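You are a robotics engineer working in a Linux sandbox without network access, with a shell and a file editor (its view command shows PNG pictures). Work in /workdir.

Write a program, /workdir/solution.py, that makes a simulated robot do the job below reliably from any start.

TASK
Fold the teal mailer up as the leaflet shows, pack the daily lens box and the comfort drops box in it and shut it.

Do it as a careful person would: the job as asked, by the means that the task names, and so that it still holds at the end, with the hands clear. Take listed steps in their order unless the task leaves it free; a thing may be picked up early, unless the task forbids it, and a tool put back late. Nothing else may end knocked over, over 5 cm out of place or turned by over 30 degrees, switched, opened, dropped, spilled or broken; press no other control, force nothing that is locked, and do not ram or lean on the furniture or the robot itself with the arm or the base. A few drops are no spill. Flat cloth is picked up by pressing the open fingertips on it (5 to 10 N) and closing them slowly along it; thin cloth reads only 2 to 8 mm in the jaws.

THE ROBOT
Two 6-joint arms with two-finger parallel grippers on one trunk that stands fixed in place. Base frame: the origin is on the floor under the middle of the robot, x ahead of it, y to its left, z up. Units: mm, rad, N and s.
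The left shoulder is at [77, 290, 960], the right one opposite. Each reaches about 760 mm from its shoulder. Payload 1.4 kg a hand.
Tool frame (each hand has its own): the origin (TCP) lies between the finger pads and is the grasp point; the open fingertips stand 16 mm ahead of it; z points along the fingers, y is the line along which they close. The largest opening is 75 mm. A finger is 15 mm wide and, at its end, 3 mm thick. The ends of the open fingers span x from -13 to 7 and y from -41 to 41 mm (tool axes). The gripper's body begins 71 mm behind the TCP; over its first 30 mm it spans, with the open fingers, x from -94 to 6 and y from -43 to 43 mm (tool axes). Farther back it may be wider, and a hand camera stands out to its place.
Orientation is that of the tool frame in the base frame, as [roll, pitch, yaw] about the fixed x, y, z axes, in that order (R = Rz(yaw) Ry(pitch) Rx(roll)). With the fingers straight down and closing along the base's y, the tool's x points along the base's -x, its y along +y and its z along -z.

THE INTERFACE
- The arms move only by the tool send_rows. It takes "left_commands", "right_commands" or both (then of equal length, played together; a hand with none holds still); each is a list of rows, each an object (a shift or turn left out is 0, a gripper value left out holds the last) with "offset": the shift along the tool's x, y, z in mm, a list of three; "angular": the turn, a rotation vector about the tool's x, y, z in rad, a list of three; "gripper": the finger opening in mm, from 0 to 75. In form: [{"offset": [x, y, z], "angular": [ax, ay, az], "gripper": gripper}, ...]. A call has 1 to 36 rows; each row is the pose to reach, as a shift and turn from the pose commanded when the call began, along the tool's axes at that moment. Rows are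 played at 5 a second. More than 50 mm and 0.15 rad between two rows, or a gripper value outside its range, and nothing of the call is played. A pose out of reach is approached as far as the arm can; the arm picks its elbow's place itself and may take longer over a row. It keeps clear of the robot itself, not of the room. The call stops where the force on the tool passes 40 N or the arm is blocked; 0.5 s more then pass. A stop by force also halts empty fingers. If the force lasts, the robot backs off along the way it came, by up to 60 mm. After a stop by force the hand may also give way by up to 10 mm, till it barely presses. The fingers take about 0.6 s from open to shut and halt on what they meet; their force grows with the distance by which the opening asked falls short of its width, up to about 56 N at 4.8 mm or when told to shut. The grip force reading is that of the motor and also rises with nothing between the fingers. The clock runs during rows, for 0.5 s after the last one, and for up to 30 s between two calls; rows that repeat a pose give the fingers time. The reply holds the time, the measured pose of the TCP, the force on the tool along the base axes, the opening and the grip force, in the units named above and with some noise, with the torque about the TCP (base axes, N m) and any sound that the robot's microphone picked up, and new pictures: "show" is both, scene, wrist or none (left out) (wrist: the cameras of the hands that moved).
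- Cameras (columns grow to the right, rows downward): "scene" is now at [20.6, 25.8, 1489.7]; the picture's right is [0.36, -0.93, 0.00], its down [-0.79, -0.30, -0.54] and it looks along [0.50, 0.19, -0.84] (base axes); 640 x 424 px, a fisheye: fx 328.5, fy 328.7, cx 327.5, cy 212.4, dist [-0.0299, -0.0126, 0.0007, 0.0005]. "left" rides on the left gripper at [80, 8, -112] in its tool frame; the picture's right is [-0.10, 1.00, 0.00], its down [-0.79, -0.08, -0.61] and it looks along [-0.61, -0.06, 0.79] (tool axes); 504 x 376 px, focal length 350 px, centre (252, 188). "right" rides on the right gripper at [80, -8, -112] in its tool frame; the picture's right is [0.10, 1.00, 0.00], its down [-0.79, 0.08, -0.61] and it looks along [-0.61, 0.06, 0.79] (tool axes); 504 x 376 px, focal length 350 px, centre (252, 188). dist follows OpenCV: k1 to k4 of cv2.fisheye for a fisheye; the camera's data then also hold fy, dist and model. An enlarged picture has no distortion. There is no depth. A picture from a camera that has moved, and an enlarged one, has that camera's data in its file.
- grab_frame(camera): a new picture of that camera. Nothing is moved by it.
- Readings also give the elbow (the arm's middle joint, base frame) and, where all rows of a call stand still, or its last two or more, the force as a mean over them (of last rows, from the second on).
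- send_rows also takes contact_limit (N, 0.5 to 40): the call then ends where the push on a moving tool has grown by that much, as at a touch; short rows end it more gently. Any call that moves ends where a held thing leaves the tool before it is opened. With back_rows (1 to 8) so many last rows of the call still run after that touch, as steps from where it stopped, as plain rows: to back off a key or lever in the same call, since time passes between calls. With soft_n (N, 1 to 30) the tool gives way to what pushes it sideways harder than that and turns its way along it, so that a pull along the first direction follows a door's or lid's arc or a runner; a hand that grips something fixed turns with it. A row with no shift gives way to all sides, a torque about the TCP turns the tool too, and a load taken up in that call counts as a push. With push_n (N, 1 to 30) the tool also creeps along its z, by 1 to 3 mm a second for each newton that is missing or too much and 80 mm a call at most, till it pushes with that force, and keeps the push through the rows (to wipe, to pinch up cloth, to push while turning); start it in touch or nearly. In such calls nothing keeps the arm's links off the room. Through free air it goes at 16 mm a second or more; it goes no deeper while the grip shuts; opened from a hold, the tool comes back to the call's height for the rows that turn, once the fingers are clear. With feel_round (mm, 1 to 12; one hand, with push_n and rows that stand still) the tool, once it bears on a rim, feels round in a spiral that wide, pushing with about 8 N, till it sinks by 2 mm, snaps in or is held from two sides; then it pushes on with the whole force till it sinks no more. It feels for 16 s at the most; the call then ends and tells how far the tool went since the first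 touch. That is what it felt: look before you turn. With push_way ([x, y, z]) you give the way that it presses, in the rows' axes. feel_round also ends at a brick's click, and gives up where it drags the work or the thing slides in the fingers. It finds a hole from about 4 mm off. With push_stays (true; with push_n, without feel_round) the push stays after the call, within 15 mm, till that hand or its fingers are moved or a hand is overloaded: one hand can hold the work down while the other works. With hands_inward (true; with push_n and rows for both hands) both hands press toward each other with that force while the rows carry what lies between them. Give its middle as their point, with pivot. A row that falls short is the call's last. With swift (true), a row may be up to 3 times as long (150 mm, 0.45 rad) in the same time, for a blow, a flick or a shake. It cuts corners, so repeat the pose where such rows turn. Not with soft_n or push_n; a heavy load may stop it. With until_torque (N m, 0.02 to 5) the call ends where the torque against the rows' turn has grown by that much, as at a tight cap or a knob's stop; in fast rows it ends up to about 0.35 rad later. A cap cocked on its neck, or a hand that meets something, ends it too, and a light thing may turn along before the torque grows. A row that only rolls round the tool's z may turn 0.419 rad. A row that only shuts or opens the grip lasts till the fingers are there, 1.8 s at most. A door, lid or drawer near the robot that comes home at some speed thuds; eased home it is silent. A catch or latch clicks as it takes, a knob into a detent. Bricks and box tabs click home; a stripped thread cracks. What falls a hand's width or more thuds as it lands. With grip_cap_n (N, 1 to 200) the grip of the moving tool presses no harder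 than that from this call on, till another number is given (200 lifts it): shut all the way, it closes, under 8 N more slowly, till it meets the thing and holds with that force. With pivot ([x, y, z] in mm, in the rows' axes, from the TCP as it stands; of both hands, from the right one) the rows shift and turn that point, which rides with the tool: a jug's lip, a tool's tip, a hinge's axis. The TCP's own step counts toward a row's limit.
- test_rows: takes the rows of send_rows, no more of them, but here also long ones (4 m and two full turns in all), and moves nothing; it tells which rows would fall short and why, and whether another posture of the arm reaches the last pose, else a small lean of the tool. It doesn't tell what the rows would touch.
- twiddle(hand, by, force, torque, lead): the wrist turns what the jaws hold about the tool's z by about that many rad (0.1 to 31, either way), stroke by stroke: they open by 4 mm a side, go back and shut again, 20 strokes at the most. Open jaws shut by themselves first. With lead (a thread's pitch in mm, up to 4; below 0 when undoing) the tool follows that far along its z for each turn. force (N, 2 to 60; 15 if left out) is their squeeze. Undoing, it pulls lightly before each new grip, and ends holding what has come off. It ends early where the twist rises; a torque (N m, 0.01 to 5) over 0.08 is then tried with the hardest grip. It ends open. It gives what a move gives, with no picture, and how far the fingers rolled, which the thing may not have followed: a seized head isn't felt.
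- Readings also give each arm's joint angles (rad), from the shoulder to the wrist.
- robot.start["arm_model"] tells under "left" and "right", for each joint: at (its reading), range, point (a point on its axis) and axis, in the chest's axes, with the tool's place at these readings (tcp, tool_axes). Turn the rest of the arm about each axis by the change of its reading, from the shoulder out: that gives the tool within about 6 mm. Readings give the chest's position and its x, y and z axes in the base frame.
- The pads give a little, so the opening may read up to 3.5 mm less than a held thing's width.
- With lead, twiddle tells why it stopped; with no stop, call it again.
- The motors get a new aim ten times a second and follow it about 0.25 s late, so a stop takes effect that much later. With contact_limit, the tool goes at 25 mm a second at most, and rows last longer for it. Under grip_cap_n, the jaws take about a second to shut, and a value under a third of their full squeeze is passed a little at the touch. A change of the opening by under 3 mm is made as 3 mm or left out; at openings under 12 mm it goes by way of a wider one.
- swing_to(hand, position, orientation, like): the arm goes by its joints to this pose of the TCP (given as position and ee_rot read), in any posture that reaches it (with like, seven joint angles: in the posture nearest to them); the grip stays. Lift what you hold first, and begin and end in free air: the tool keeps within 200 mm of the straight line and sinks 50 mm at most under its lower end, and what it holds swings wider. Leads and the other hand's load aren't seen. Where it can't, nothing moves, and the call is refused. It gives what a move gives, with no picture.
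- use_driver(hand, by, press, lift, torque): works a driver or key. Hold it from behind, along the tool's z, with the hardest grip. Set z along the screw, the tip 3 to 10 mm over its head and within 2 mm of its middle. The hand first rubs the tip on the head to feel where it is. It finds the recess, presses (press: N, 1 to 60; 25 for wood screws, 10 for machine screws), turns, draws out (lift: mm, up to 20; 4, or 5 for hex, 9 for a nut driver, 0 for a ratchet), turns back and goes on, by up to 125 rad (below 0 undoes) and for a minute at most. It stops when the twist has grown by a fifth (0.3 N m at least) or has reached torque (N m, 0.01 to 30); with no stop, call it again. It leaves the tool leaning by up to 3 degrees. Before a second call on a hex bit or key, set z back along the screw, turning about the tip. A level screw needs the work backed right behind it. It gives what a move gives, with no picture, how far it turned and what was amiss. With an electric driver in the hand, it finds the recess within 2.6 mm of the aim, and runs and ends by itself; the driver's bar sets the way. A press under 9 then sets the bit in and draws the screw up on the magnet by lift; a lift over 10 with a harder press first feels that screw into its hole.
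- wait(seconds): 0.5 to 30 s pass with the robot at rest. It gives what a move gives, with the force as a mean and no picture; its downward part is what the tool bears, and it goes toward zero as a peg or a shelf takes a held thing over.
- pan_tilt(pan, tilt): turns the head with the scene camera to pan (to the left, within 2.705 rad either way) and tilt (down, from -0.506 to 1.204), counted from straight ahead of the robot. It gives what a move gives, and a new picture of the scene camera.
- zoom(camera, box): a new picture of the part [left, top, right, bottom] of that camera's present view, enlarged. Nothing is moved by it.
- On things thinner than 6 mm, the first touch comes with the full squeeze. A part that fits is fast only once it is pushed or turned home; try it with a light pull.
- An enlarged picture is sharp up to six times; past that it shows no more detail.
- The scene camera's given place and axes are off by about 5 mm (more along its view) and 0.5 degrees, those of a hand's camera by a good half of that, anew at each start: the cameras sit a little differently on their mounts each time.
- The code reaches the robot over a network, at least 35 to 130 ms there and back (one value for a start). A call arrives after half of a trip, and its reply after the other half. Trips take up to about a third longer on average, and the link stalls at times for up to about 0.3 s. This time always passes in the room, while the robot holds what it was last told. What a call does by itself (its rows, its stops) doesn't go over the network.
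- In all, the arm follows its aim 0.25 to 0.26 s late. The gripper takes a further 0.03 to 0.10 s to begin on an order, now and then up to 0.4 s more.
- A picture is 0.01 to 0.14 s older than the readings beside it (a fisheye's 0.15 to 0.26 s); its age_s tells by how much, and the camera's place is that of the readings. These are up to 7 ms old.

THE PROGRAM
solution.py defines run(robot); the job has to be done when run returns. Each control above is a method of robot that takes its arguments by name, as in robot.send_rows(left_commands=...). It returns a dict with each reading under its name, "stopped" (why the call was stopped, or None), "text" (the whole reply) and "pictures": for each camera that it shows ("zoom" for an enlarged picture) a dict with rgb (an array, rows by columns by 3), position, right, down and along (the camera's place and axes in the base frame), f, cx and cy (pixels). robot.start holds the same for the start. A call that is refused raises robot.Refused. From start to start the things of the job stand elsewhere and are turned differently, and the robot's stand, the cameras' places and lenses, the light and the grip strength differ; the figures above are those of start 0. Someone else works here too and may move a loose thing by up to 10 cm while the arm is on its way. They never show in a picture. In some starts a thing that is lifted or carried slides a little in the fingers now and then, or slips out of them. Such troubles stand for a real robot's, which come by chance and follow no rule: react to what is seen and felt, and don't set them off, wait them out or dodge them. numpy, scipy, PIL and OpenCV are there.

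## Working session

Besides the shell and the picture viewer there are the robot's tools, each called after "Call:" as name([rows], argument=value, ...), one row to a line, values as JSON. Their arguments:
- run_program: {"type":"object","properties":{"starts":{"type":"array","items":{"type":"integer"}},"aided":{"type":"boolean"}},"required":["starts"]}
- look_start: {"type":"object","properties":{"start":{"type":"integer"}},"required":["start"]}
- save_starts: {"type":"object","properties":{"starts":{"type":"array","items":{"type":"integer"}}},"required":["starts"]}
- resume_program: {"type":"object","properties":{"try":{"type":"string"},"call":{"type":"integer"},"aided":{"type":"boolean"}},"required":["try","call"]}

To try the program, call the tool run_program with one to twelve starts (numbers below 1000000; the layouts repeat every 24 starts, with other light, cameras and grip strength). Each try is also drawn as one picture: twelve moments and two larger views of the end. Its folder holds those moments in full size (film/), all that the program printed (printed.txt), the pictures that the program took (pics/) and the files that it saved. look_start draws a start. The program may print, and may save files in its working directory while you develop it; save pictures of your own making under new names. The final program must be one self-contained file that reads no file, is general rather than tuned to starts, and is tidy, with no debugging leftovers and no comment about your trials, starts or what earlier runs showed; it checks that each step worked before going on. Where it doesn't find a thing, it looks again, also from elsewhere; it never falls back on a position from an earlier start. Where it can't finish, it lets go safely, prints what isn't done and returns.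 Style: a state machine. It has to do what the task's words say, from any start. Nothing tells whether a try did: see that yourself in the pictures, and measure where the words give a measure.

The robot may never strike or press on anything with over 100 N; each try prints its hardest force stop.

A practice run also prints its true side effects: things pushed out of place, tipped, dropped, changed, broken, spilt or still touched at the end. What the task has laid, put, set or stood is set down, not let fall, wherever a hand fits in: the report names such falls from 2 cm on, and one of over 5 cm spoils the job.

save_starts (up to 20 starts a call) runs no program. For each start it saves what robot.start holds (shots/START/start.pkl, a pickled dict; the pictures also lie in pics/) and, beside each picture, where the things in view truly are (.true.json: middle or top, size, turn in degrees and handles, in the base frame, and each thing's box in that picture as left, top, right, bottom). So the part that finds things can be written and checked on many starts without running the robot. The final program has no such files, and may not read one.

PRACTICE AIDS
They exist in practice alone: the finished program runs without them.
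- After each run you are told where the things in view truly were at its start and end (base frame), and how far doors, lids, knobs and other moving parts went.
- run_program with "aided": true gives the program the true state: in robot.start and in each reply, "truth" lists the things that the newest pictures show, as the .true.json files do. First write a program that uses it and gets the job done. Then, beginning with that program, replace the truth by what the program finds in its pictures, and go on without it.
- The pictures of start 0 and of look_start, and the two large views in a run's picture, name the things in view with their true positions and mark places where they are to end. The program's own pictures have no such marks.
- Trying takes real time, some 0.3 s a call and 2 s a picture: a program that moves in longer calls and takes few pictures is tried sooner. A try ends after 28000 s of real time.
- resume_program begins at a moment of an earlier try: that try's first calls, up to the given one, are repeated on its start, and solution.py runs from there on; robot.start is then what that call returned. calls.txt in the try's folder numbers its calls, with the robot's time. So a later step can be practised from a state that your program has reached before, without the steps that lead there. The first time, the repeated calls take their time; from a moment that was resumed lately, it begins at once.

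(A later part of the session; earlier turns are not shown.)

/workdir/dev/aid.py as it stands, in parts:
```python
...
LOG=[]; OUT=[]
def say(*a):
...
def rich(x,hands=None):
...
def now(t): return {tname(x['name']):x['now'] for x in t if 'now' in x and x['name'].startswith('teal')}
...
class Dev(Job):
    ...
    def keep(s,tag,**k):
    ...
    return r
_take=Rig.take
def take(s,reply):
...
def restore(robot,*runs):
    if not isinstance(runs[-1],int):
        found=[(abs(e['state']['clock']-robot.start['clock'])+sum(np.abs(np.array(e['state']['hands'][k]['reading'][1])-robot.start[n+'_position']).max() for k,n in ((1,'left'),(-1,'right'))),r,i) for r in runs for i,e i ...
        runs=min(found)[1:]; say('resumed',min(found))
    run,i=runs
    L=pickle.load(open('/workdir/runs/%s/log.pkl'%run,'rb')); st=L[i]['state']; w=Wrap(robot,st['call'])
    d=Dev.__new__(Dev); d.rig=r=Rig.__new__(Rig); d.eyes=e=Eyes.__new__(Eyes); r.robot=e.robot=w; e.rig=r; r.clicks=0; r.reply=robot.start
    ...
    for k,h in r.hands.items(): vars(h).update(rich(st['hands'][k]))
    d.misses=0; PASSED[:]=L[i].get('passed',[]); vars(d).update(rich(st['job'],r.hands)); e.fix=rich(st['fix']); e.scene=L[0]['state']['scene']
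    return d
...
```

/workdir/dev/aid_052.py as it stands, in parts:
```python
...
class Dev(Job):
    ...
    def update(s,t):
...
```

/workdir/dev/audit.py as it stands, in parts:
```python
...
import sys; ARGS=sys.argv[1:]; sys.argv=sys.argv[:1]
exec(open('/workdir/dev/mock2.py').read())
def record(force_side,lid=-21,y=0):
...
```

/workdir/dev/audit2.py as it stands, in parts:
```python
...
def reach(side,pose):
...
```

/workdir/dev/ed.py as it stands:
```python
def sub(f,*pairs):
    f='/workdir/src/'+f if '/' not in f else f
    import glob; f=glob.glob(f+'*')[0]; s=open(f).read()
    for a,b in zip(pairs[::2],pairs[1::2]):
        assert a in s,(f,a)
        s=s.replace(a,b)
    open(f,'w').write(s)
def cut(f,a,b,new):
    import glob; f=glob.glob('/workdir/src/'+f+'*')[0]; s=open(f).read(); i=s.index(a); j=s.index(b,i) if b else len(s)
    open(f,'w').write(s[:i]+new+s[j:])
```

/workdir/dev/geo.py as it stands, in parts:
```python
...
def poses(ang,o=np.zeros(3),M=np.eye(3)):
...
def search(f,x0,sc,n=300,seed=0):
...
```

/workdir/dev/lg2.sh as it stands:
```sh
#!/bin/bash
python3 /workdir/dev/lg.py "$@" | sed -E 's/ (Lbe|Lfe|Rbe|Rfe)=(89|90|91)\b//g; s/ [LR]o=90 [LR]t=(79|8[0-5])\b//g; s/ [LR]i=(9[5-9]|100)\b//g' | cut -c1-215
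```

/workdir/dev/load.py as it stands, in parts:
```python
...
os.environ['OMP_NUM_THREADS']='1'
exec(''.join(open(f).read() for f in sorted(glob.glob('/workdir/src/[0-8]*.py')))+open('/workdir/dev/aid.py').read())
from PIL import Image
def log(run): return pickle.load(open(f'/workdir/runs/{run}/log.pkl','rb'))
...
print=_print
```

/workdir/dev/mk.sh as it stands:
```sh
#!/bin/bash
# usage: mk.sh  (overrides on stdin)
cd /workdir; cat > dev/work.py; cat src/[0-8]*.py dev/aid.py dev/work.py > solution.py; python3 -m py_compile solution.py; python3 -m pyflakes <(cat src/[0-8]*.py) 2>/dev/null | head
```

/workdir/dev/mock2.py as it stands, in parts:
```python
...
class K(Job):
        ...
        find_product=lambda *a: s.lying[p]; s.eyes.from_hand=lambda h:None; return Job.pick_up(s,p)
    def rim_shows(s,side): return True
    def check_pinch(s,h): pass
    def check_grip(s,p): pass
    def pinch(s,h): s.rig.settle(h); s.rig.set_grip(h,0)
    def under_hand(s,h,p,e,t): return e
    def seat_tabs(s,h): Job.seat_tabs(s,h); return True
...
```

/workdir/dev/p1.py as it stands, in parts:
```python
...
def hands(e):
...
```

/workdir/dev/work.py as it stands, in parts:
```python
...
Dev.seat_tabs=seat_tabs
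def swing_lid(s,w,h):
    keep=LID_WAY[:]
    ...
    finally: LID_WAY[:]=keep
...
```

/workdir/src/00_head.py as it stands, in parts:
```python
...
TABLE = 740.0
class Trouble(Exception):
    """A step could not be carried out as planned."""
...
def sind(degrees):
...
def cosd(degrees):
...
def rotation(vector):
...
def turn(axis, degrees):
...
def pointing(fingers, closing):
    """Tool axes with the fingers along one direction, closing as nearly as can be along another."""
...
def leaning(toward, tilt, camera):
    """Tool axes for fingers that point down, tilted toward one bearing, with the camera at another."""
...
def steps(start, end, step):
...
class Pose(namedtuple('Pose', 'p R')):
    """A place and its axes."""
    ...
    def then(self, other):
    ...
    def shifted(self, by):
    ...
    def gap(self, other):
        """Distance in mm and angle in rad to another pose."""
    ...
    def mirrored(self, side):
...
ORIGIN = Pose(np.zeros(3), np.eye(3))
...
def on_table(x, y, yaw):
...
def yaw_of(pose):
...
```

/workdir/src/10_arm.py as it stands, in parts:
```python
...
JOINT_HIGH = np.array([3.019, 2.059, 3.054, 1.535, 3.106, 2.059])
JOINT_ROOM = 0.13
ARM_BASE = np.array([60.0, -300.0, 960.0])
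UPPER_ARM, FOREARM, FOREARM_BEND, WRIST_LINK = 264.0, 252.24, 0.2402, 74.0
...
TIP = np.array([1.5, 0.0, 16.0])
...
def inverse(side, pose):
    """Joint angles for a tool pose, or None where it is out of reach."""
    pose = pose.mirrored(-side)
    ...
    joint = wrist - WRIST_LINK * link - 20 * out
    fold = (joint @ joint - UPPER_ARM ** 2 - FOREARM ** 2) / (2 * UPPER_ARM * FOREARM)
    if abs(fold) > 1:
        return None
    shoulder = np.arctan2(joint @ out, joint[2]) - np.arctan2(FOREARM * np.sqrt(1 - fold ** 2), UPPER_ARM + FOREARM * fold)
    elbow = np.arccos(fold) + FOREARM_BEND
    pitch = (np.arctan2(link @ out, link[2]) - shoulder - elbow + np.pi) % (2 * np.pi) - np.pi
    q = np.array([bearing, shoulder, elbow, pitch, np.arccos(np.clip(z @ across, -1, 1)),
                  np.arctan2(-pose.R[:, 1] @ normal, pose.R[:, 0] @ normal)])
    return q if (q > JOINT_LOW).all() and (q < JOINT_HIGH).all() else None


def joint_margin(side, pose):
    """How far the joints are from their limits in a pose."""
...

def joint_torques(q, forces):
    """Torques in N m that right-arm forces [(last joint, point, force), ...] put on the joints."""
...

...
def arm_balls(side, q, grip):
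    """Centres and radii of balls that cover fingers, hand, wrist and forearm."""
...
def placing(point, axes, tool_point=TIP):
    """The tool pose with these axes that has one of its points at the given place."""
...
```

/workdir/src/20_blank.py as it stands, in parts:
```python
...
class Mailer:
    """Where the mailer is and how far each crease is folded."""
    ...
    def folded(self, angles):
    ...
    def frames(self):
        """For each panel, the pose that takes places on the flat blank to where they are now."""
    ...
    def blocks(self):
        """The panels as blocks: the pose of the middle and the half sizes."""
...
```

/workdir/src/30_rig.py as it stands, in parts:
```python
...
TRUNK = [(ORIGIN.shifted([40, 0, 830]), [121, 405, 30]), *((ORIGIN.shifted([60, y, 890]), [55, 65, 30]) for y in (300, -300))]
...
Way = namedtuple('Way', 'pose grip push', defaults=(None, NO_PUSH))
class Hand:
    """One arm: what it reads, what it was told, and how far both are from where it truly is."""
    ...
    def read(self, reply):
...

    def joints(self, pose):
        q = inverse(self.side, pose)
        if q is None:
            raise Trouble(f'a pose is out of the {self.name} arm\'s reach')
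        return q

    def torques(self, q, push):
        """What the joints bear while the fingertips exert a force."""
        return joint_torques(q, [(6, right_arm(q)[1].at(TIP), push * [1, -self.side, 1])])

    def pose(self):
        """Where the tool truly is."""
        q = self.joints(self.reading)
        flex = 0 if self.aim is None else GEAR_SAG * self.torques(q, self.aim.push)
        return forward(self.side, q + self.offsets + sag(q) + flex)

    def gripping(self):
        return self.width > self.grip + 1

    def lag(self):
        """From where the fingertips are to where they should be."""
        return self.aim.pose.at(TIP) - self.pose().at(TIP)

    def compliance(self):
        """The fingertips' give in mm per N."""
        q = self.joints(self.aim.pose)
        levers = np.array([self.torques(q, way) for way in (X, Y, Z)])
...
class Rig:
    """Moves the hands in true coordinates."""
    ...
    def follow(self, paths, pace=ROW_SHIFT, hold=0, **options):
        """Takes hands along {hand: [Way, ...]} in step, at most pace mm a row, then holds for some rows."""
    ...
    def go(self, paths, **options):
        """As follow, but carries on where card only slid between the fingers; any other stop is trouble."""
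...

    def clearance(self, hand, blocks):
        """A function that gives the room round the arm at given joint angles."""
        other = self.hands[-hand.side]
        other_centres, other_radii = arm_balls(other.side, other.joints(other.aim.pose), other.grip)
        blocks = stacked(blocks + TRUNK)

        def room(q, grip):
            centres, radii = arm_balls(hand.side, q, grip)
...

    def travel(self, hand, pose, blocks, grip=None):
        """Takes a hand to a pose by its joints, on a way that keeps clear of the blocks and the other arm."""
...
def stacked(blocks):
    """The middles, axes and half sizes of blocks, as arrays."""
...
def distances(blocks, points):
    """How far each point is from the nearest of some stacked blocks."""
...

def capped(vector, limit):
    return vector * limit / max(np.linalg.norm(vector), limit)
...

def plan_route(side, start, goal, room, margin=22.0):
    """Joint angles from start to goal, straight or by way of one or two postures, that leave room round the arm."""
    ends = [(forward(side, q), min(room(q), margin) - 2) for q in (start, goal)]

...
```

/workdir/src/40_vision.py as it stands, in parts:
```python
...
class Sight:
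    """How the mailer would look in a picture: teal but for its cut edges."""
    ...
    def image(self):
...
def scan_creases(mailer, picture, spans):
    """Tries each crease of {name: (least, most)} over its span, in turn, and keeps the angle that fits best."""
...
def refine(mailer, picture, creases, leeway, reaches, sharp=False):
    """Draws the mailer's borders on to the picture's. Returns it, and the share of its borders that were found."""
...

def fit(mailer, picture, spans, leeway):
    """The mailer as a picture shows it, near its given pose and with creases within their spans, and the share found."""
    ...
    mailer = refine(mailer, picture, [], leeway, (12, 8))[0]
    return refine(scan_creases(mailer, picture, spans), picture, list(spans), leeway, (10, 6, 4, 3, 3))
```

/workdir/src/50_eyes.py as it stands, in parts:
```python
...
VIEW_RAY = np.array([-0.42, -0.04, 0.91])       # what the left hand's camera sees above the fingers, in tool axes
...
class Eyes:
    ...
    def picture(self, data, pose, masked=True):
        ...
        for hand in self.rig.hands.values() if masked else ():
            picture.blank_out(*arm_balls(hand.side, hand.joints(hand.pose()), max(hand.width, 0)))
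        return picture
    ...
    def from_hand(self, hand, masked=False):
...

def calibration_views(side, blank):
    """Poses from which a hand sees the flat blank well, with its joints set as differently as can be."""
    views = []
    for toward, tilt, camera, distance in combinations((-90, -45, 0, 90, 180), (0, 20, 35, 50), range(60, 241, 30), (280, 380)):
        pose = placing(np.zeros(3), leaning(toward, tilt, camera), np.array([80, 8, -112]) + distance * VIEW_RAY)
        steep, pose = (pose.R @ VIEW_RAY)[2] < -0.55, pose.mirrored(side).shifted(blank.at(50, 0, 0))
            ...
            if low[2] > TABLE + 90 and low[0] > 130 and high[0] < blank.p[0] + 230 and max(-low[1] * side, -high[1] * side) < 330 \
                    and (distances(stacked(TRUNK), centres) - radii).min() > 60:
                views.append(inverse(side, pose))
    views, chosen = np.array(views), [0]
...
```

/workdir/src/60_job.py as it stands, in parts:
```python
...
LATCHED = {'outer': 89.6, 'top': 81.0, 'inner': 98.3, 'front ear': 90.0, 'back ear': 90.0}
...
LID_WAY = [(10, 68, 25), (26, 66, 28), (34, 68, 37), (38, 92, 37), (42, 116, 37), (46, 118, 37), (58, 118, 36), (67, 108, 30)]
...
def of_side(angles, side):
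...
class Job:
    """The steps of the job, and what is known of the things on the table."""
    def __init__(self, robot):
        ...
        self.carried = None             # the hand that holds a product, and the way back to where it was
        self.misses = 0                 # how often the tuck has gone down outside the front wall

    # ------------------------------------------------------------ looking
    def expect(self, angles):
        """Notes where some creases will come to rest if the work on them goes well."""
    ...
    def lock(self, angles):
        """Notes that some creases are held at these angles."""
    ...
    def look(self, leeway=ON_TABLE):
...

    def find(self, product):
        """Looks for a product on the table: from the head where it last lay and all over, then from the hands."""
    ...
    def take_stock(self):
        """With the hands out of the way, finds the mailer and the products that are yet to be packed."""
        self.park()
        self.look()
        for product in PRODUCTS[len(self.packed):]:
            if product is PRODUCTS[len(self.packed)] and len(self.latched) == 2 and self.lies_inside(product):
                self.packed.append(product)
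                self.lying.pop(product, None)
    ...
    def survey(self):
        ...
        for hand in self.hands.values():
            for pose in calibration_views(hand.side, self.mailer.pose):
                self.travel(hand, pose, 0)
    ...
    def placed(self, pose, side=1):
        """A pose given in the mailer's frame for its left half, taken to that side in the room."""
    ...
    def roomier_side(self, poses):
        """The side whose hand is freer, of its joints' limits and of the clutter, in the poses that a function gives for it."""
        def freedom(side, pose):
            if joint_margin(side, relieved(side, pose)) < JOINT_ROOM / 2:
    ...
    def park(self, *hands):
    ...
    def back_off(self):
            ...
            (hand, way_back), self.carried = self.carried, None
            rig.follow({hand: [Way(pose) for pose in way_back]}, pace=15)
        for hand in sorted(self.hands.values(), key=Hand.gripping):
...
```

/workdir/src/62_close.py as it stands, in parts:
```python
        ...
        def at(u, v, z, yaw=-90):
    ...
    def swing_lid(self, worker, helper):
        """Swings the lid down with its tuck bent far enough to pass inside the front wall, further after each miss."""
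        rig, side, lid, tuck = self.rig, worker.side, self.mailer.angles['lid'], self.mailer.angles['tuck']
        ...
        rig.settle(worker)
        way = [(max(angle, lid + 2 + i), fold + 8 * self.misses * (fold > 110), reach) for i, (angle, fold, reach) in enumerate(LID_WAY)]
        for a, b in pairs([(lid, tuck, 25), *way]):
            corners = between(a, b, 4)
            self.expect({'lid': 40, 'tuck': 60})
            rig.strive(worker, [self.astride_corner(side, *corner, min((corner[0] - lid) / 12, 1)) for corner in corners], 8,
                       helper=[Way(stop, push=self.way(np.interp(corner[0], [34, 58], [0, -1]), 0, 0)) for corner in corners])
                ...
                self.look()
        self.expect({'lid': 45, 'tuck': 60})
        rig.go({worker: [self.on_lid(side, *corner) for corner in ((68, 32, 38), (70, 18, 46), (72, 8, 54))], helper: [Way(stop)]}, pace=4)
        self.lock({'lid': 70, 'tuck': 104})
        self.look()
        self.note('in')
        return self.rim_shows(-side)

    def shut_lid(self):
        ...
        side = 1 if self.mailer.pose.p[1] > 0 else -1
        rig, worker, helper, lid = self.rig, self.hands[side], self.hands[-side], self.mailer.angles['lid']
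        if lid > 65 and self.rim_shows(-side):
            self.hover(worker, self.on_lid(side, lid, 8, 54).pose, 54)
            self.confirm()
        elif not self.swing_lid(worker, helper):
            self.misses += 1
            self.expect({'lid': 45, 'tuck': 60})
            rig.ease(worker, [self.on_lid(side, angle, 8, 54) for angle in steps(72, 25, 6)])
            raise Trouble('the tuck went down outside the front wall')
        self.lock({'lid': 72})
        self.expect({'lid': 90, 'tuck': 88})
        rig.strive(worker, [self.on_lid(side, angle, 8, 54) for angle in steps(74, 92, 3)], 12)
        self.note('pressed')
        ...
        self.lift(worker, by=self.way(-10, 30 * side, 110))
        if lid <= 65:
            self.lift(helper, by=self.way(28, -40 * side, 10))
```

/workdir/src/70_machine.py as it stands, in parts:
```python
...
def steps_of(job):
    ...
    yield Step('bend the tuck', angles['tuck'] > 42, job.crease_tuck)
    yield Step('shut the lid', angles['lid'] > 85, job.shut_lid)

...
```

```bash
cd /workdir; grep -B5 -A3 "fall short" runs/065_start1/log.txt | cut -c1-330;  dev/lg2.sh 065_start1 'shut the lid' | cut -c1-170 | head -70
```

```text
@177 [20] t=126.0
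Step: raise the back wall
  [21] look q0.85 M(479,-116) y-28 err(-4,-4) -0.1 t0  l e[0 0 1] F[-4  4  2] w0.0 r e[ 0 -2 -2] F[-4  0  1] w0.0
  [22] look q0.97 M(398,-61) y-6 err(-3,-5) 0.1 t0  l e[ 1  5 -1] F[ 6 -1  6] w0.0 P[-2  1 -8] r e[4 3 1] F[ 5 -1  8] w0.0 P[-2  2 -8]
  from [('raise_back_wall', 1353), ('drag', 1320), ('go', 491), ('follow', 482)]
Trouble: a move would fall short: left hand would fall short: row 8, 9 (row 8: the arm would meet the robot's body; short by 3.0 mm and 0.017 rad; no clear posture reaches the last pose from here; it does with the tool turned by [-0.175, 0.175, -0.052] rad about the base axes)
  at l e[-4  3 -2] F[ 6 -1  6] w0.0 r e[-2  0 -1] F[ 5 -1  8] w0.0
  [23] trouble: M(401,-56,742) y-6 t0  | l e[-4  3 -2] F[ 6 -1  6] w0.0 r e[-2  0 -1] F[ 5 -1  8] w0.0
  [24] look q0.97 M(397,-61) y-6 err(-4,-5) 0.2 t0  l e[-2  2 -2] F[ 1  0 -2] w0.0 r e[1 2 1] F[ 0  0 -3] w0.0
@1296 [183] t=1063.7 SHUT THE LID
FAULT miss
[186] 10,68: M(392,-46,741) y0 t0 Lw=82 Rw=82 back=91 front=89 lid=14 tuck=59 | l e[0 0 0] F[6 -1 -2] w0.0 P[0 0 0] r e[0 -1 0] F[6 0 2] w40.0 P[0 2 -3]
[187] 26,66: M(392,-45,741) y0 t0 Lw=86 Rw=86 back=91 front=89 lid=30 tuck=64 | l e[-1 1 1] F[5 -1 -3] w0.0 P[0 1 0] r e[0 -1 -1] F[3 1 1] w43.2 P[-1 1 -3]
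[188] 34,68: M(392,-46,741) y0 t0 Lw=88 Rw=88 back=91 front=89 lid=37 tuck=67 | l e[0 0 -1] F[3 -1 -2] w0.0 P[0 0 0] r e[0 -2 0] F[2 1 2] w51.6 P[0 1 -3]
[189] 38,72: M(392,-46,741) y0 t0 Lw=88 Rw=88 back=91 front=89 lid=37 tuck=77 | l e[-1 1 -1] F[4 0 -2] w0.0 P[0 1 0] r e[0 1 2] F[0 0 2] w51.7 P[1 2 -3]
[190] 42,72: M(393,-45,741) y0 t0 Lw=88 Rt=83 Rw=88 back=91 front=89 lid=40 tuck=80 | l e[1 0 0] F[-1 -1 -2] w0.0 P[0 1 1] r e[0 -2 0] F[1 -1 2] w51.7 P[1 2 -4]
[191] 46,72: M(393,-45,741) y0 t0 Lw=88 Rt=83 Rw=88 back=91 front=89 lid=45 tuck=80 | l e[1 -1 1] F[-3 1 0] w0.0 P[0 0 0] r e[-1 -2 -1] F[1 1 0] w51.7 P[1 2 -3]
[192] 58,72: M(393,-45,741) y0 t0 Lw=88 Rt=83 Rw=88 back=91 front=89 lid=59 tuck=78 | l e[0 1 0] F[0 0 0] w0.0 P[-1 0 0] r e[0 -2 -1] F[1 2 2] w48.8 P[1 2 -3]
[193] 67,72: M(394,-44,741) y0 t0 Lw=89 Rt=83 Rw=89 back=91 front=89 lid=70 tuck=74 | l e[0 0 1] F[-1 0 0] w0.0 P[-1 0 0] r e[-1 -2 -2] F[-2 -1 0] w43.6 P[2 2 -3]
[194] look q0.32 M(381,-48) y0 err(-14,-5) 0.4 t0 tuck=104/55 Lw=81/89 Rw=83/89
[195] look1 q0.29 M(378,-48) y-1 err(-16,-5) -0.6 t0 tuck=104/55 Lw=81/89 Rw=83/89
from [('shut_lid', 1893), ('swing_lid', 2153), ('swing_lid', 1882), ('look', 1140)]
Trouble: the mailer cannot be made out
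at l e[1 0 1] F[4 -1 -1] w0.0 r e[3 -2 -2] F[-2 0 2] w54.0 P[-1 0 -3]
[196] trouble: M(394,-43,741) y0 t0 Lw=89 Rt=83 Rw=89 back=91 front=89 lid=74 tuck=55 | l e[1 0 1] F[4 -1 -1] w0.0 r e[3 -2 -2] F[-2 0 2] w54.0 P[-1 0 -3]
[197] look q0.83 M(390,-49) y0 err(-2,-5) 0.1 t0 lid=70/47 tuck=104/55
[198] look q0.78 M(389,-49) y0 err(-3,-5) 0.1 t0 lid=70/47 tuck=104/55 Rw=100/88
@1414 [199] t=1131.6 SHUT THE LID
[200] rim -1.00: M(392,-44,741) y0 t0 Rw=88 lid=47 tuck=55 |
[201] look q0.76 M(389,-45) y-0 err(-3,-5) -0.2 t0 lid=70/58 tuck=104/56 Rw=100/88
[202] pressed: M(398,-35,741) y-1 t0 Lw=89 Rt=83 Rw=89 front=91 lid=87 tuck=40 | r e[7 4 5] F[-3 -4 15] w53.8 P[-1 1 -5]
[203] look q0.70 M(395,-40) y-1 err(-3,-5) -0.1 t0 tuck=87/45 Rw=100/88
@1439 [205] t=1175.9 SHUT THE LID
[206] rim 1.00: M(398,-35,741) y-1 t0 Rw=88 tuck=45 |
[207] look q0.79 M(397,-36) y-2 err(-4,-6) 0.5 t0 tuck=91/50 Rw=100/88
[208] look q0.68 M(395,-35) y-3 err(-4,-5) -0.1 t0 tuck=91/51 Rw=100/88
[210] 67,68: M(396,-27,741) y-4 t0 Lw=89 Rt=83 Rw=89 back=91 front=91 lid=75 tuck=52 | l e[0 0 1] F[-3 1 1] w0.0 P[0 0 0] r e[-1 -1 -1] F[-2 -1 1] w41.0 P[-1 0 0]
[211] 68,66: M(396,-27,741) y-4 t0 Lw=89 Rt=83 Rw=89 back=91 front=91 lid=76 tuck=52 | l e[-2 0 1] F[0 0 -1] w0.0 P[0 0 0] r e[3 0 2] F[1 1 0] w43.9 P[0 0 -2]
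[212] 69,68: M(396,-27,741) y-4 t0 Lw=89 Rt=83 Rw=89 back=91 front=91 lid=79 tuck=56 | l e[-2 0 0] F[-1 0 1] w0.0 P[0 0 -1] r e[1 -1 0] F[0 0 0] w51.1 P[0 1 -2]
[213] 70,92: M(401,-27,741) y-4 t0 Lw=89 Rt=83 Rw=89 back=91 front=91 lid=85 tuck=62 | l e[2 0 -2] F[7 -1 -1] w0.0 P[0 1 0] r e[0 2 1] F[-3 0 3] w45.2 P[2 1 -2]
[214] look q0.68 M(397,-32) y-4 err(-4,-5) -0.4 t0 lid=70/85 tuck=92/62 Lw=97/89 Rw=100/89
[215] look1 q0.66 M(397,-32) y-4 err(-4,-5) -0.4 t0 lid=70/85 tuck=92/62 Lw=97/89 Rw=100/89
[216] 71,116: M(412,-27,742) y-3 t0 Lw=89 Rw=89 back=91 front=91 lid=85 tuck=66 | l e[11 -1 -2] F[12 -3 1] w0.0 P[-7 2 0] r e[-5 9 3] F[-14 2 7] w36.9 P[7 -4 -2]
[217] look q0.62 M(408,-32) y-3 err(-4,-5) -0.4 t0 lid=71/85 tuck=116/66 Lw=104/89 Rw=104/89
[218] look1 q0.65 M(408,-32) y-3 err(-4,-5) -0.4 t0 lid=71/85 tuck=116/66 Lw=104/89 Rw=104/89
[219] 72,118: M(423,-26,741) y-2 t0 Lw=89 Rw=89 back=91 front=91 lid=84 tuck=67 | l e[21 0 -3] F[16 0 4] w0.0 P[-8 0 0] r e[-6 11 5] F[-18 -2 14] w36.5 P[5 -2 -4]
[220] look q0.58 M(419,-31) y-2 err(-4,-5) -0.5 t0 lid=72/84 tuck=118/67 Lw=107/89 Rw=107/89
[221] look1 q0.56 M(419,-31) y-2 err(-4,-5) -0.5 t0 lid=72/84 tuck=118/67 Lw=107/89 Rw=107/89
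[222] 73,118: M(428,-25,742) y-1 t0 Lw=89 Rw=89 back=91 front=91 lid=84 tuck=69 | l e[24 0 -4] F[25 1 2] w0.0 P[-8 0 0] r e[-13 16 0] F[-20 2 11] w33.8 P[6 -3 -4]
[223] look q0.65 M(425,-31) y-2 err(-3,-6) -0.6 t0 lid=73/84 tuck=118/69 Lw=128/89 Rw=107/89
[224] look1 q0.66 M(425,-31) y-2 err(-3,-6) -0.7 t0 lid=73/84 tuck=118/69 Lw=128/89 Rw=107/89
[225] 74,108: M(428,-27,741) y-1 t0 Lw=89 Rw=89 back=91 front=91 lid=84 tuck=70 | l e[24 -1 -4] F[19 -2 2] w0.0 P[-8 0 0] r e[-10 9 -2] F[-19 0 10] w34.1 P[6 -2 -4]
[226] look q0.70 M(424,-32) y-1 err(-4,-5) -0.4 t0 lid=74/84 tuck=108/70 Lw=128/89 Rw=107/89
[227] look1 q0.71 M(424,-32) y-1 err(-4,-5) -0.2 t0 lid=74/84 tuck=108/70 Lw=128/89 Rw=107/89
[228] look q0.50 M(405,-35) y-1 err(-1,-5) -0.2 t0 lid=70/79 tuck=104/57 Lw=128/89 Rw=107/89
[229] look1 q0.28 M(386,-35) y-1 err(-20,-5) 0.3 t0 lid=70/78 tuck=104/57 Lw=128/89 Rw=107/89
from [('shut_lid', 1893), ('swing_lid', 2153), ('swing_lid', 1882), ('look', 1140)]
Trouble: the mailer cannot be made out
at l e[6 0 -1] F[-2 1 2] w0.0 r e[-2 -4 -3] F[-2 0 1] w54.0 P[-1 0 -3]
[230] trouble: M(406,-30,741) y-1 t0 Lw=89 Rt=83 Rw=89 back=91 front=91 lid=78 tuck=57 | l e[6 0 -1] F[-2 1 2] w0.0 r e[-2 -4 -3] F[-2 0 1] w54.0 P[-1 0 -3]
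[231] look q0.62 M(404,-36) y-1 err(-3,-6) -0.7 t0 lid=70/56 tuck=104/55 Lw=128/88 Rw=107/88
[232] look1 q0.54 M(404,-35) y-1 err(-3,-5) -0.7 t0 lid=70/56 tuck=104/55 Lw=128/88 Rw=107/88
[233] look q0.59 M(404,-35) y-1 err(-3,-5) -0.6 t0 tuck=104/55 Rw=107/88
[234] look1 q0.60 M(404,-35) y-1 err(-3,-5) -0.6 t0 tuck=104/55 Rw=107/88
Not done: shut the lid and what comes after it.
end t=1255.7
```

```bash
cd /workdir; python3 - <<'E'
import glob,re
for f in sorted(glob.glob('runs/06*/log.txt')):
    seqs=[];cur=None
    for l in open(f):
        if l.startswith('Step'): cur=[]; seqs.append((l[6:22].strip(),cur))
        m=re.search(r'\] grip \[\s*(\S+)\s+(\S+)\s*\] y(\S+) true \[\s*(\S+)\s+(\S+)\s+(\S+)\s*\] t(\d+)',l)
        if m: cur.append((float(m[1]),int(float(m[6])),int(m[7])))
        elif '] grip' in l: cur.append((99,0,0))
    for n,c in seqs:
        if c and (max(x[0] for x in c)-min(x[0] for x in c)>1.2 or max(x[2] for x in c)>2): print(f[5:-8],n,c)
E
grep -h "left the tool" runs/06[45]*/log.txt | wc -l
python3 - <<'E'
exec(open('/workdir/dev/load.py').read())
s=pickle.load(open('/workdir/shots/3/start.pkl','rb')); print([j['range'] for j in s['arm_model']['right']['joints']] if 'joints' in s['arm_model']['right'] else s['arm_model']['right'])
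L=log('065_start3'); e=L[-1]; H={}
h=Hand('left',1); vars(h).update(rich(e['state']['hands'][1])); print(e['tag'],np.round(h.offsets,3).tolist())
J=rich(e['state']['job']); m=J['mailer']; print(m.pose.p,yaw_of(m.pose),m.angles['lid'],m.angles['tuck'])
JOINT_LOW=JOINT_LOW-1; JOINT_HIGH=JOINT_HIGH+1
for side in (1,-1):
  for a in (20,32,45):
    frame=Mailer(ORIGIN,{'back':90,'lid':m.angles['lid'],'tuck':m.angles['tuck']}).frames()['tuck']
    P=m.pose.then(frame.then(placing(np.array([250,48,1.5]),pointing([-sind(a),-cosd(a),0],Z))).mirrored(side))
    print(side,a,[None if (q:=inverse(side,p)) is None else np.round(q,2).tolist() for p in (P,P.shifted(Y*36*side))])
E
```

```text
064_start10 pack the daily l [(-1.5, 9, 0), (-1.8, 8, 0), (-1.4, 9, 0), (-1.6, 7, 1), (-1.6, 9, 1), (-1.4, 8, 1), (99, 0, 0)]
064_start2 pack the daily l [(0.8, 10, 0), (0.4, 9, 0), (0.8, 10, 0), (0.7, 10, 1), (0.5, 9, 1), (0.9, 8, 1), (2.2, 9, 2)]
064_start4 pack the daily l [(-1.7, 10, 0), (-2.0, 9, 0), (-2.1, 7, 3), (-2.2, 6, 3), (-1.9, 2, 7), (-2.1, 2, 7), (99, 0, 0)]
064_start6 pack the daily l [(-2.0, 9, 0), (-2.1, 9, 0), (-1.9, 9, 0), (-1.3, 9, 0), (-1.5, 8, 0), (-1.2, 7, 1), (99, 0, 0)]
064_start7 pack the daily l [(-0.9, 10, 0), (-1.2, 10, 0), (-1.1, 11, 0), (-0.8, 9, 0), (-0.7, 10, 0), (-1.1, 10, 1), (0.9, 10, 1)]
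064_start8 pack the daily l [(-0.9, 11, 0), (-1.3, 10, 0), (-0.9, 11, 0), (-0.6, 10, 0), (-0.8, 10, 1), (-0.7, 9, 1), (99, 0, 0)]
064_start9 pack the daily l [(-2.5, 11, 0), (-2.8, 11, 0), (-2.5, 12, 0), (-2.3, 10, 0), (-2.3, 9, 0), (-2.1, 9, 1), (99, 0, 0)]
065_start0 lay the daily le [(-2.4, 10, 0), (-3.6, 9, 0), (-2.2, 9, 0)]
065_start0 pack the daily l [(6.2, 14, 0), (5.9, 14, 0), (5.5, 15, 0), (5.6, 13, 1), (99, 0, 0)]
065_start1 pack the daily l [(-1.0, 10, 0), (-1.0, 10, 0), (-1.0, 11, 0), (-1.0, 10, 0), (-1.0, 9, 0), (-0.7, 9, 1), (1.4, 10, 1)]
065_start11 pack the daily l [(-2.2, 12, 0), (-2.4, 12, 0), (-2.2, 12, 0), (-2.2, 12, 0), (-2.4, 11, 1), (-2.0, 11, 2), (-0.4, 11, 2)]
065_start3 pack the daily l [(-0.9, 11, 0), (-1.0, 10, 0), (-1.0, 11, 0), (-0.6, 8, 0), (-0.5, 6, 1), (-0.3, 9, 1), (99, 0, 0)]
065_start5 pack the daily l [(0.2, 9, 0), (0.0, 8, 0), (0.4, 9, 1), (0.6, 9, 0), (0.3, 8, 1), (0.2, 6, 1), (1.5, 7, 1)]
065_start6 pack the daily l [(0.1, 11, 0), (-0.1, 11, 0), (0.0, 10, 0), (0.4, 10, 0), (99, 0, 0), (99, 0, 0), (99, 0, 0)]
065_start6 pack the comfort [(-1.2, 10, 0), (-1.7, 8, 0), (-1.8, 9, 0), (-1.6, 7, 1), (-1.9, 8, 2), (-1.5, 8, 3), (-1.2, 8, 3)]
11
{'at': [0.23894, 0.35657, 0.0, 1.50936, 1.26693, 1.56172, 0.22916], 'range': [[-2.58309, 3.01942], [-1.53589, 2.05949], [0.0, 0.0], [0.03491, 3.05433], [-1.53589, 1.53589], [0.03491, 3.10669], [-2.05949, 2.05949]], 'point': [[60.0, -300.0, -40.9], [79.4, -295.2, 0.0], [79.4, -295.2, 0.0], [169.0, -273.4, 247.4], [413.7, -213.8, 233.5], [452.7, -204.3, 159.8], [414.5, -213.3, 124.2]], 'axis': [[0.0, 0.0, 1.0], [-0.2367, 0.9716, 0.0], [0.0, 0.0, 0.0], [-0.2367, 0.9716, 0.0], [-0.2367, 0.9716, 0.0], [-0.9716, -0.2367, -0.0086], [0.0062, 0.0108, -0.9999]], 'slides': [False, False, False, False, False, False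, False], 'tcp': [371.3, -212.3, -7.1], 'tool_axes': [[-0.9999, -0.0098, -0.0063], [-0.0099, 0.9999, 0.0108], [0.0062, 0.0108, -0.9999]]}
look [-0.02, 0.012, -0.022, 0.101, -0.016, -0.097]
[400.  -48.5 740. ] 2.2518884655582667 -22.423795235137842 0.0
1 20 [[0.24, 0.8, 1.54, 0.39, 0.35, 2.41], [0.16, 0.82, 1.49, 0.63, 0.33, 2.19]]
1 32 [[0.25, 0.88, 1.22, 0.94, 0.51, 2.14], [0.18, 0.89, 1.21, 1.08, 0.51, 1.98]]
1 45 [[0.28, 1.01, 0.84, 1.35, 0.71, 2.02], [0.2, 1.0, 0.87, 1.42, 0.72, 1.92]]
-1 20 [[0.05, 1.05, 1.08, 1.39, 0.35, 1.59], [-0.03, 1.12, 0.96, 1.62, 0.38, 1.39]]
-1 32 [[0.06, 1.08, 0.87, 1.55, 0.55, 1.61], [-0.01, 1.12, 0.8, 1.69, 0.58, 1.48]]
-1 45 [[0.1, 1.2, 0.49, 1.79, 0.76, 1.65], [0.02, 1.24, 0.42, 1.89, 0.79, 1.55]]
```

```bash
cd /workdir; ls -l --time-style=full-iso runs/065_start*/film.png runs/064_start*/film.png | awk '{print $6,$7,$9}'; grep -n "inverse(\|joint_margin(\|relieved(" src/*.py | cut -c1-190
```

```text
1970-01-01 00:00:00.000000000 runs/064_start10/film.png
1970-01-01 00:00:00.000000000 runs/064_start2/film.png
1970-01-01 00:00:00.000000000 runs/064_start4/film.png
1970-01-01 00:00:00.000000000 runs/064_start5/film.png
1970-01-01 00:00:00.000000000 runs/064_start6/film.png
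1970-01-01 00:00:00.000000000 runs/064_start7/film.png
1970-01-01 00:00:00.000000000 runs/064_start8/film.png
1970-01-01 00:00:00.000000000 runs/064_start9/film.png
1970-01-01 00:00:00.000000000 runs/065_start0/film.png
1970-01-01 00:00:00.000000000 runs/065_start1/film.png
1970-01-01 00:00:00.000000000 runs/065_start11/film.png
1970-01-01 00:00:00.000000000 runs/065_start3/film.png
1970-01-01 00:00:00.000000000 runs/065_start5/film.png
1970-01-01 00:00:00.000000000 runs/065_start6/film.png
src/10_arm.py:42:def inverse(side, pose):
src/10_arm.py:63:def joint_margin(side, pose):
src/10_arm.py:65:    q = inverse(side, pose)
src/10_arm.py:69:def relieved(side, pose):
src/10_arm.py:71:    if joint_margin(side, pose) >= JOINT_ROOM:
src/10_arm.py:74:    return swung[max(swung, key=lambda angle: min(joint_margin(side, swung[angle]), JOINT_ROOM) - 0.005 * abs(angle))]
src/30_rig.py:32:        q = inverse(self.side, pose)
src/30_rig.py:135:        paths = {hand: [way._replace(pose=relieved(hand.side, way.pose)) for way in path] for hand, path in paths.items()}
src/30_rig.py:219:        pose = relieved(hand.side, pose)
src/30_rig.py:220:        if joint_margin(hand.side, pose) < JOINT_ROOM / 2:
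src/30_rig.py:240:        route = plan_route(hand.side, hand.joints(hand.aim.pose), hand.joints(relieved(hand.side, pose)),
src/30_rig.py:301:                posts.append(inverse(side, Pose(pose.p + shift, rotation(random.normal(size=3) * 0.2 * spread) @ pose.R)))
src/50_eyes.py:91:        if steep and joint_margin(side, pose) > 0.15:
src/50_eyes.py:92:            centres, radii = arm_balls(side, inverse(side, pose), 0)
src/50_eyes.py:96:                views.append(inverse(side, pose))
src/60_job.py:215:            if joint_margin(side, relieved(side, pose)) < JOINT_ROOM / 2:
src/60_job.py:217:            centres, radii = arm_balls(side, inverse(side, relieved(side, pose)), 75)
src/60_job.py:218:            return min((distances(stacked(self.clutter), centres) - radii).min(), 35) + 40 * np.clip(joint_margin(side, pose), 0, 0.3)
src/60_job.py:295:                           key=lambda spot: min(0.3, *(joint_margin(side, pose.then(spot)) for pose in (aim, goal))))
src/62_close.py:42:                    key=lambda grasp: joint_margin(hand.side, lying.then(grasp).shifted(Z * 70)))
```

```bash
cd /workdir; python3 - <<'E'
exec(open('dev/ed.py').read())
sub('10_arm','''    """Joint angles for a tool pose, or None where it is out of reach."""''','''    """Joint angles for a tool pose. They lie beyond their limits where it is out of reach."""''',
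'''    fold = (joint @ joint - UPPER_ARM ** 2 - FOREARM ** 2) / (2 * UPPER_ARM * FOREARM)
    if abs(fold) > 1:
        return None
''','''    fold = np.clip((joint @ joint - UPPER_ARM ** 2 - FOREARM ** 2) / (2 * UPPER_ARM * FOREARM), -1, 1)
''',
'''    q = np.array([bearing, shoulder, elbow, pitch, np.arccos(np.clip(z @ across, -1, 1)),
                  np.arctan2(-pose.R[:, 1] @ normal, pose.R[:, 0] @ normal)])
    return q if (q > JOINT_LOW).all() and (q < JOINT_HIGH).all() else None
''','''    return np.array([bearing, shoulder, elbow, pitch, np.arccos(np.clip(z @ across, -1, 1)),
                     np.arctan2(-pose.R[:, 1] @ normal, pose.R[:, 0] @ normal)])
''','JOINT_ROOM = 0.13\n','JOINT_ROOM = 0.11       # rad that the joints are to keep from their limits\n')
cut('10_arm','def joint_margin(','def joint_torques','')
cut('30_rig','''    def joints(self, pose):''','''    def torques(''','''    def joints(self, pose):
        return inverse(self.side, pose)

    def margin(self, pose):
        """How far the joints and their readings are from their limits in a pose."""
        q = self.joints(pose) - [0 * self.offsets, self.offsets]
        return np.minimum(q - JOINT_LOW, JOINT_HIGH - q).min()

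    def relieved(self, pose):
        """The pose, swung about the fingertips by as little as keeps the joints well off their limits."""
        if self.margin(pose) >= JOINT_ROOM:
            return pose
        swung = {angle: placing(pose.at(TIP), turn(Z, angle) @ pose.R) for angle in range(-20, 21)}
        return swung[max(swung, key=lambda angle: min(self.margin(swung[angle]), JOINT_ROOM) - 0.005 * abs(angle))]

    def reaching(self, pose):
        """The relieved pose, which has to be within reach."""
        pose = self.relieved(pose)
        if self.margin(pose) < 0:
            raise Trouble(f'a pose is out of the {self.name} arm\\'s reach')
        return pose

    def balls(self, pose, grip):
        return arm_balls(self.side, self.joints(pose), grip)

''')
sub('30_rig','''relieved(hand.side, way.pose)) for way in path] for hand, path in paths.items()}
        for hand, path in paths.items():
            for way in path:
                hand.joints(way.pose)
''','''hand.reaching(way.pose)) for way in path] for hand, path in paths.items()}
''',
'''        pose = relieved(hand.side, pose)
        if joint_margin(hand.side, pose) < JOINT_ROOM / 2:
            return False
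        centres, radii = arm_balls(hand.side, hand.joints(pose), hand.grip)
        return (distances(stacked(TRUNK), centres) - radii).min() > 10
''','''        pose = hand.relieved(pose)
        return hand.margin(pose) > JOINT_ROOM / 2 and room_round(hand.balls(pose, hand.grip), TRUNK) > 10
''',
'''arm_balls(other.side, other.joints(other.aim.pose), other.grip)''','''other.balls(other.aim.pose, other.grip)''',
'''        route = plan_route(hand.side, hand.joints(hand.aim.pose), hand.joints(relieved(hand.side, pose)),
                           lambda q, room=self.clearance(hand, blocks): room(q, grip))
''','''        route = plan_route(hand, hand.joints(hand.aim.pose), hand.joints(hand.reaching(pose)), self.clearance(hand, blocks, grip))
''',
'''    def clearance(self, hand, blocks):''','''    def clearance(self, hand, blocks, grip):''','''        def room(q, grip):''','''        def room(q):''',
'''def capped(''','''def room_round(balls, blocks):
    centres, radii = balls
    return (distances(stacked(blocks), centres) - radii).min()


def capped(''',
'''def plan_route(side, start, goal, room, margin=22.0):
    """Joint angles from start to goal, straight or by way of one or two postures, that leave room round the arm."""
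''','''def plan_route(hand, start, goal, room, margin=22.0):
    """Joint angles from start to goal, straight or by way of one or two postures, that leave room round the arm."""
    side = hand.side
''',
'''                posts.append(inverse(side, Pose(pose.p + shift, rotation(random.normal(size=3) * 0.2 * spread) @ pose.R)))
            if all(q is not None and np.minimum(q - JOINT_LOW, JOINT_HIGH - q).min() > JOINT_ROOM and room(q) > margin
                   for q in posts):
                yield posts
''','''                posts.append(Pose(pose.p + shift, rotation(random.normal(size=3) * 0.2 * spread) @ pose.R))
            if all(hand.margin(post) > JOINT_ROOM and room(hand.joints(post)) > margin for post in posts):
                yield [hand.joints(post) for post in posts]
''')
sub('50_eyes','''arm_balls(hand.side, hand.joints(hand.pose()), max(hand.width, 0))''','''hand.balls(hand.pose(), max(hand.width, 0))''',
'''def calibration_views(side, blank):''','''def viewing(point, axes, distance):
    """The pose of the left hand with these axes whose camera sees a point from so far."""
    return placing(point, axes, np.array([80, 8, -112]) + distance * VIEW_RAY)


def calibration_views(hand, blank):''',
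'''    views = []
    for toward''','''    side, views = hand.side, []
    for toward''',
'''placing(np.zeros(3), leaning(toward, tilt, camera), np.array([80, 8, -112]) + distance * VIEW_RAY)''','''viewing(np.zeros(3), leaning(toward, tilt, camera), distance)''',
'''joint_margin(side, pose) > 0.15:
            centres, radii = arm_balls(side, inverse(side, pose), 0)''','''hand.margin(pose) > 0.15:
            centres, radii = hand.balls(pose, 0)''',
'''(distances(stacked(TRUNK), centres) - radii).min() > 60:
                views.append(inverse(side, pose))''','''room_round((centres, radii), TRUNK) > 60:
                views.append(hand.joints(pose))''')
cut('60_job','''        def freedom(side, pose):''','''    def travel(self''','''        def freedom(hand, pose):
            eased = hand.relieved(pose)
            if hand.margin(eased) < JOINT_ROOM / 2:
                return -100
            return min(room_round(hand.balls(eased, 75), self.clutter), 35) + 30 * min(hand.margin(eased), 0.3) - 60 * pose.gap(eased)[1]
        return max(self.hands, key=lambda side: min(freedom(self.hands[side], pose) for pose in poses(side)))

''')
sub('60_job','calibration_views(hand.side,','calibration_views(hand,','joint_margin(side, pose.then(spot))','hand.margin(pose.then(spot))',
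'''        self.misses = 0                 # how often the tuck has gone down outside the front wall
''','''        self.swings = 0                 # how often the lid has been swung down
''',
'''        self.park()
        self.look()
        for product''','''        self.park()
        if self.swings:
            self.look_at_lid()
        self.look()
        for product''',
'''    def find(self, product):''','''    def look_at_lid(self):
        """Measures the angles of lid and tuck from the side, as they do not show well from above."""
        for hand in sorted(self.hands.values(), key=lambda hand: hand.side * self.mailer.pose.p[1]):
            with suppress(Trouble):
                self.look()
            self.travel(hand, self.placed(viewing(np.array([-15, 0, 85]), leaning(-90, 32, 90), 360), hand.side), 0)
            self.rig.go({hand: [hand.aim]}, hold=1)
            seen, share = fit_lid(self.mailer, self.eyes.from_hand(hand, masked=True))
            self.park(hand)
            if share > 0.6:
                self.lock({name: seen.angles[name] for name in ('lid', 'tuck')})
                return
        raise Trouble('the lid cannot be made out')

    def find(self, product):''',
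'''            rig.follow({hand: [Way(pose) for pose in way_back]}, pace=15)''','''            rig.follow({hand: [Way(pose.shifted(Z * 45 * (pose.p[2] > TABLE + 60))) for pose in way_back]}, pace=15)''')
sub('40_vision','''def fit(mailer, picture, spans, leeway):''','''def fit(mailer, picture, spans, leeway):''')
open('src/40_vision.py','a').close()
sub('40_vision','''    return refine(scan_creases(mailer, picture, spans), picture, list(spans), leeway, (10, 6, 4, 3, 3))
''','''    return refine(scan_creases(mailer, picture, spans), picture, list(spans), leeway, (10, 6, 4, 3, 3))


def fit_lid(mailer, picture):
    """The mailer with its lid and bent tuck as a picture from the side shows them, and the share of its borders found."""
    evidence = picture.teal * picture.clear
    choices = [mailer.folded({'lid': lid, 'tuck': tuck}) for lid, tuck in combinations(steps(-14, 92, 5.5), steps(40, 115, 12.5))]
    best = max(choices, key=lambda choice: np.vdot(Sight(choice, picture).image(), evidence))
    return refine(best, picture, ['lid', 'tuck'], (6, 6, 5, 1, 1, 2), (12, 8, 6, 4, 3, 3))
''')
sub('62_close','joint_margin(hand.side, lying.then(grasp).shifted(Z * 70))','hand.margin(lying.then(grasp).shifted(Z * 70))',
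'''fold + 8 * self.misses * (fold > 110), reach) for i, (angle, fold, reach) in enumerate(LID_WAY)]
''','''fold + 8 * (self.swings > 0 and fold > 110), reach) for i, (angle, fold, reach) in enumerate(LID_WAY)]
        self.swings += 1
        self.lock({('wing', 1): 88, ('wing', -1): 88})
''',
'''further after each miss''','''and further after a miss''',
'''        self.expect({'lid': 45, 'tuck': 60})
        rig.go({worker: [self.on_lid''','''        rig.go({worker: [self.on_lid''',
'''            self.expect({'lid': 40, 'tuck': 60})
''','',
'''        self.lock({'lid': 70, 'tuck': 104})
        self.look()
''','''        self.lock({'lid': 70, 'tuck': 104})
        with suppress(Trouble):     # a tuck that stands out spoils the fit
            self.look()
''',
'''        rig, worker, helper, lid = self.rig, self.hands[side], self.hands[-side], self.mailer.angles['lid']
        if lid > 65 and self.rim_shows(-side):
''','''        rig, worker, helper, lid, tucked = self.rig, self.hands[side], self.hands[-side], self.mailer.angles['lid'], self.tucked()
        if tucked:
''',
'''            self.misses += 1
            self.expect({'lid': 45, 'tuck': 60})
''','''            self.lock({'lid': 47, 'tuck': 55})
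''',
'''        self.lock({'lid': 72})
        self.expect({'lid': 90, 'tuck': 88})
''','''        self.lock({'lid': 91, 'tuck': 88})
''','steps(74, 92, 3)], 12)','steps(74, 92, 3)], 15)',
'        if lid <= 65:','        if not tucked:',
'''    def swing_lid(''','''    def tucked(self):
        """Whether the tuck's end is inside the front wall."""
        angles = self.mailer.angles
        return angles['lid'] > 60 and angles['lid'] + angles['tuck'] > 160

    def swing_lid(''')
sub('70_machine',"angles['lid'] > 85,","angles['lid'] > 86 and job.tucked(),")
sub('/workdir/dev/aid.py','d.misses=0;','d.swings=0;',
'''_take=Rig.take''','''_fl=fit_lid
def fit_lid(m,p):
    r,q=_fl(m,p)
    if 'D' in globals():
        a=now(D.keep('lid',seen=r,cam=p.pose)); say('  [%d] side q%.2f lid=%.0f/%.0f tuck=%.0f/%.0f'%(len(LOG)-1,q,r.angles['lid'],a.get('lid',999),r.angles['tuck'],a.get('tuck',999)),np.round(r.pose.p-m.pose.p))
    return r,q
_take=Rig.take''')
sub('/workdir/dev/mock2.py',"    def rim_shows(s,side): return True\n","    def rim_shows(s,side): return True\n    def look_at_lid(s):\n        global fit_lid\n        fit_lid=lambda m,p:(m,1); s.eyes.from_hand=lambda h,**k:None; Job.look_at_lid(s)\n")
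E
echo | dev/mk.sh; time python3 dev/mock2.py 0 1 3 6 11
python3 - <<'E'
exec(open('/workdir/dev/load.py').read())
for side in (1,-1):
  h=Hand('x',side)
  for x,y,w in ((385,0,0),(370,50,5),(405,-50,-5),(405,70,6),(370,-70,-6)):
    P=on_table(x,y,w).then(viewing(np.array([-15,0,85]),leaning(-90,32,90),360).mirrored(side)); m=Mailer(on_table(x,y,w),{'back':90,'front':90,'lid':0,'tuck':55,('wing',1):88,('wing',-1):88,**of_side(LATCHED,1),**of_side(LATCHED,-1)})
    print(side,x,y,np.round(h.joints(P),2).tolist(),round(h.margin(P),2),round(room_round(h.balls(P,0),m.blocks())),round(room_round(h.balls(P,0),TRUNK)))
E
```

```text
0 18 steps 789 s; cpu 8 ['Done: the mailer is folded, packed and shut.'] ['Done: the mailer is folded, packed and shut.'] {}
1 17 steps 776 s; cpu 8 ['Done: the mailer is folded, packed and shut.'] ['Done: the mailer is folded, packed and shut.'] {}
3 19 steps 807 s; cpu 8 ['Done: the mailer is folded, packed and shut.'] ['Done: the mailer is folded, packed and shut.'] {}
6 18 steps 791 s; cpu 8 ['Done: the mailer is folded, packed and shut.'] ['Done: the mailer is folded, packed and shut.'] {}
11 19 steps 809 s; cpu 8 ['Done: the mailer is folded, packed and shut.'] ['Done: the mailer is folded, packed and shut.'] {}
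1 385 0 [0.23, 0.16, 1.7, 1.14, 1.03, -1.3] 0.4 92 231
1 370 50 [0.09, 0.01, 1.86, 1.16, 1.02, -1.36] 0.38 92 204
1 405 -50 [0.34, 0.36, 1.44, 1.18, 1.03, -1.28] 0.35 92 261
1 405 70 [0.02, 0.13, 1.73, 1.2, 1.02, -1.42] 0.34 92 233
1 370 -70 [0.42, 0.27, 1.57, 1.11, 1.04, -1.2] 0.43 92 233
-1 385 0 [0.23, 0.16, 1.7, 1.14, 1.03, -1.3] 0.4 92 231
-1 370 50 [0.37, 0.23, 1.62, 1.12, 1.04, -1.24] 0.42 92 231
-1 405 -50 [0.08, 0.15, 1.72, 1.17, 1.02, -1.37] 0.36 92 236
-1 405 70 [0.38, 0.4, 1.39, 1.18, 1.04, -1.25] 0.36 92 261
-1 370 -70 [0.02, 0.0, 1.87, 1.19, 1.02, -1.42] 0.35 92 202
real	0m40.025s
user	0m40.141s
sys	0m0.044s
```

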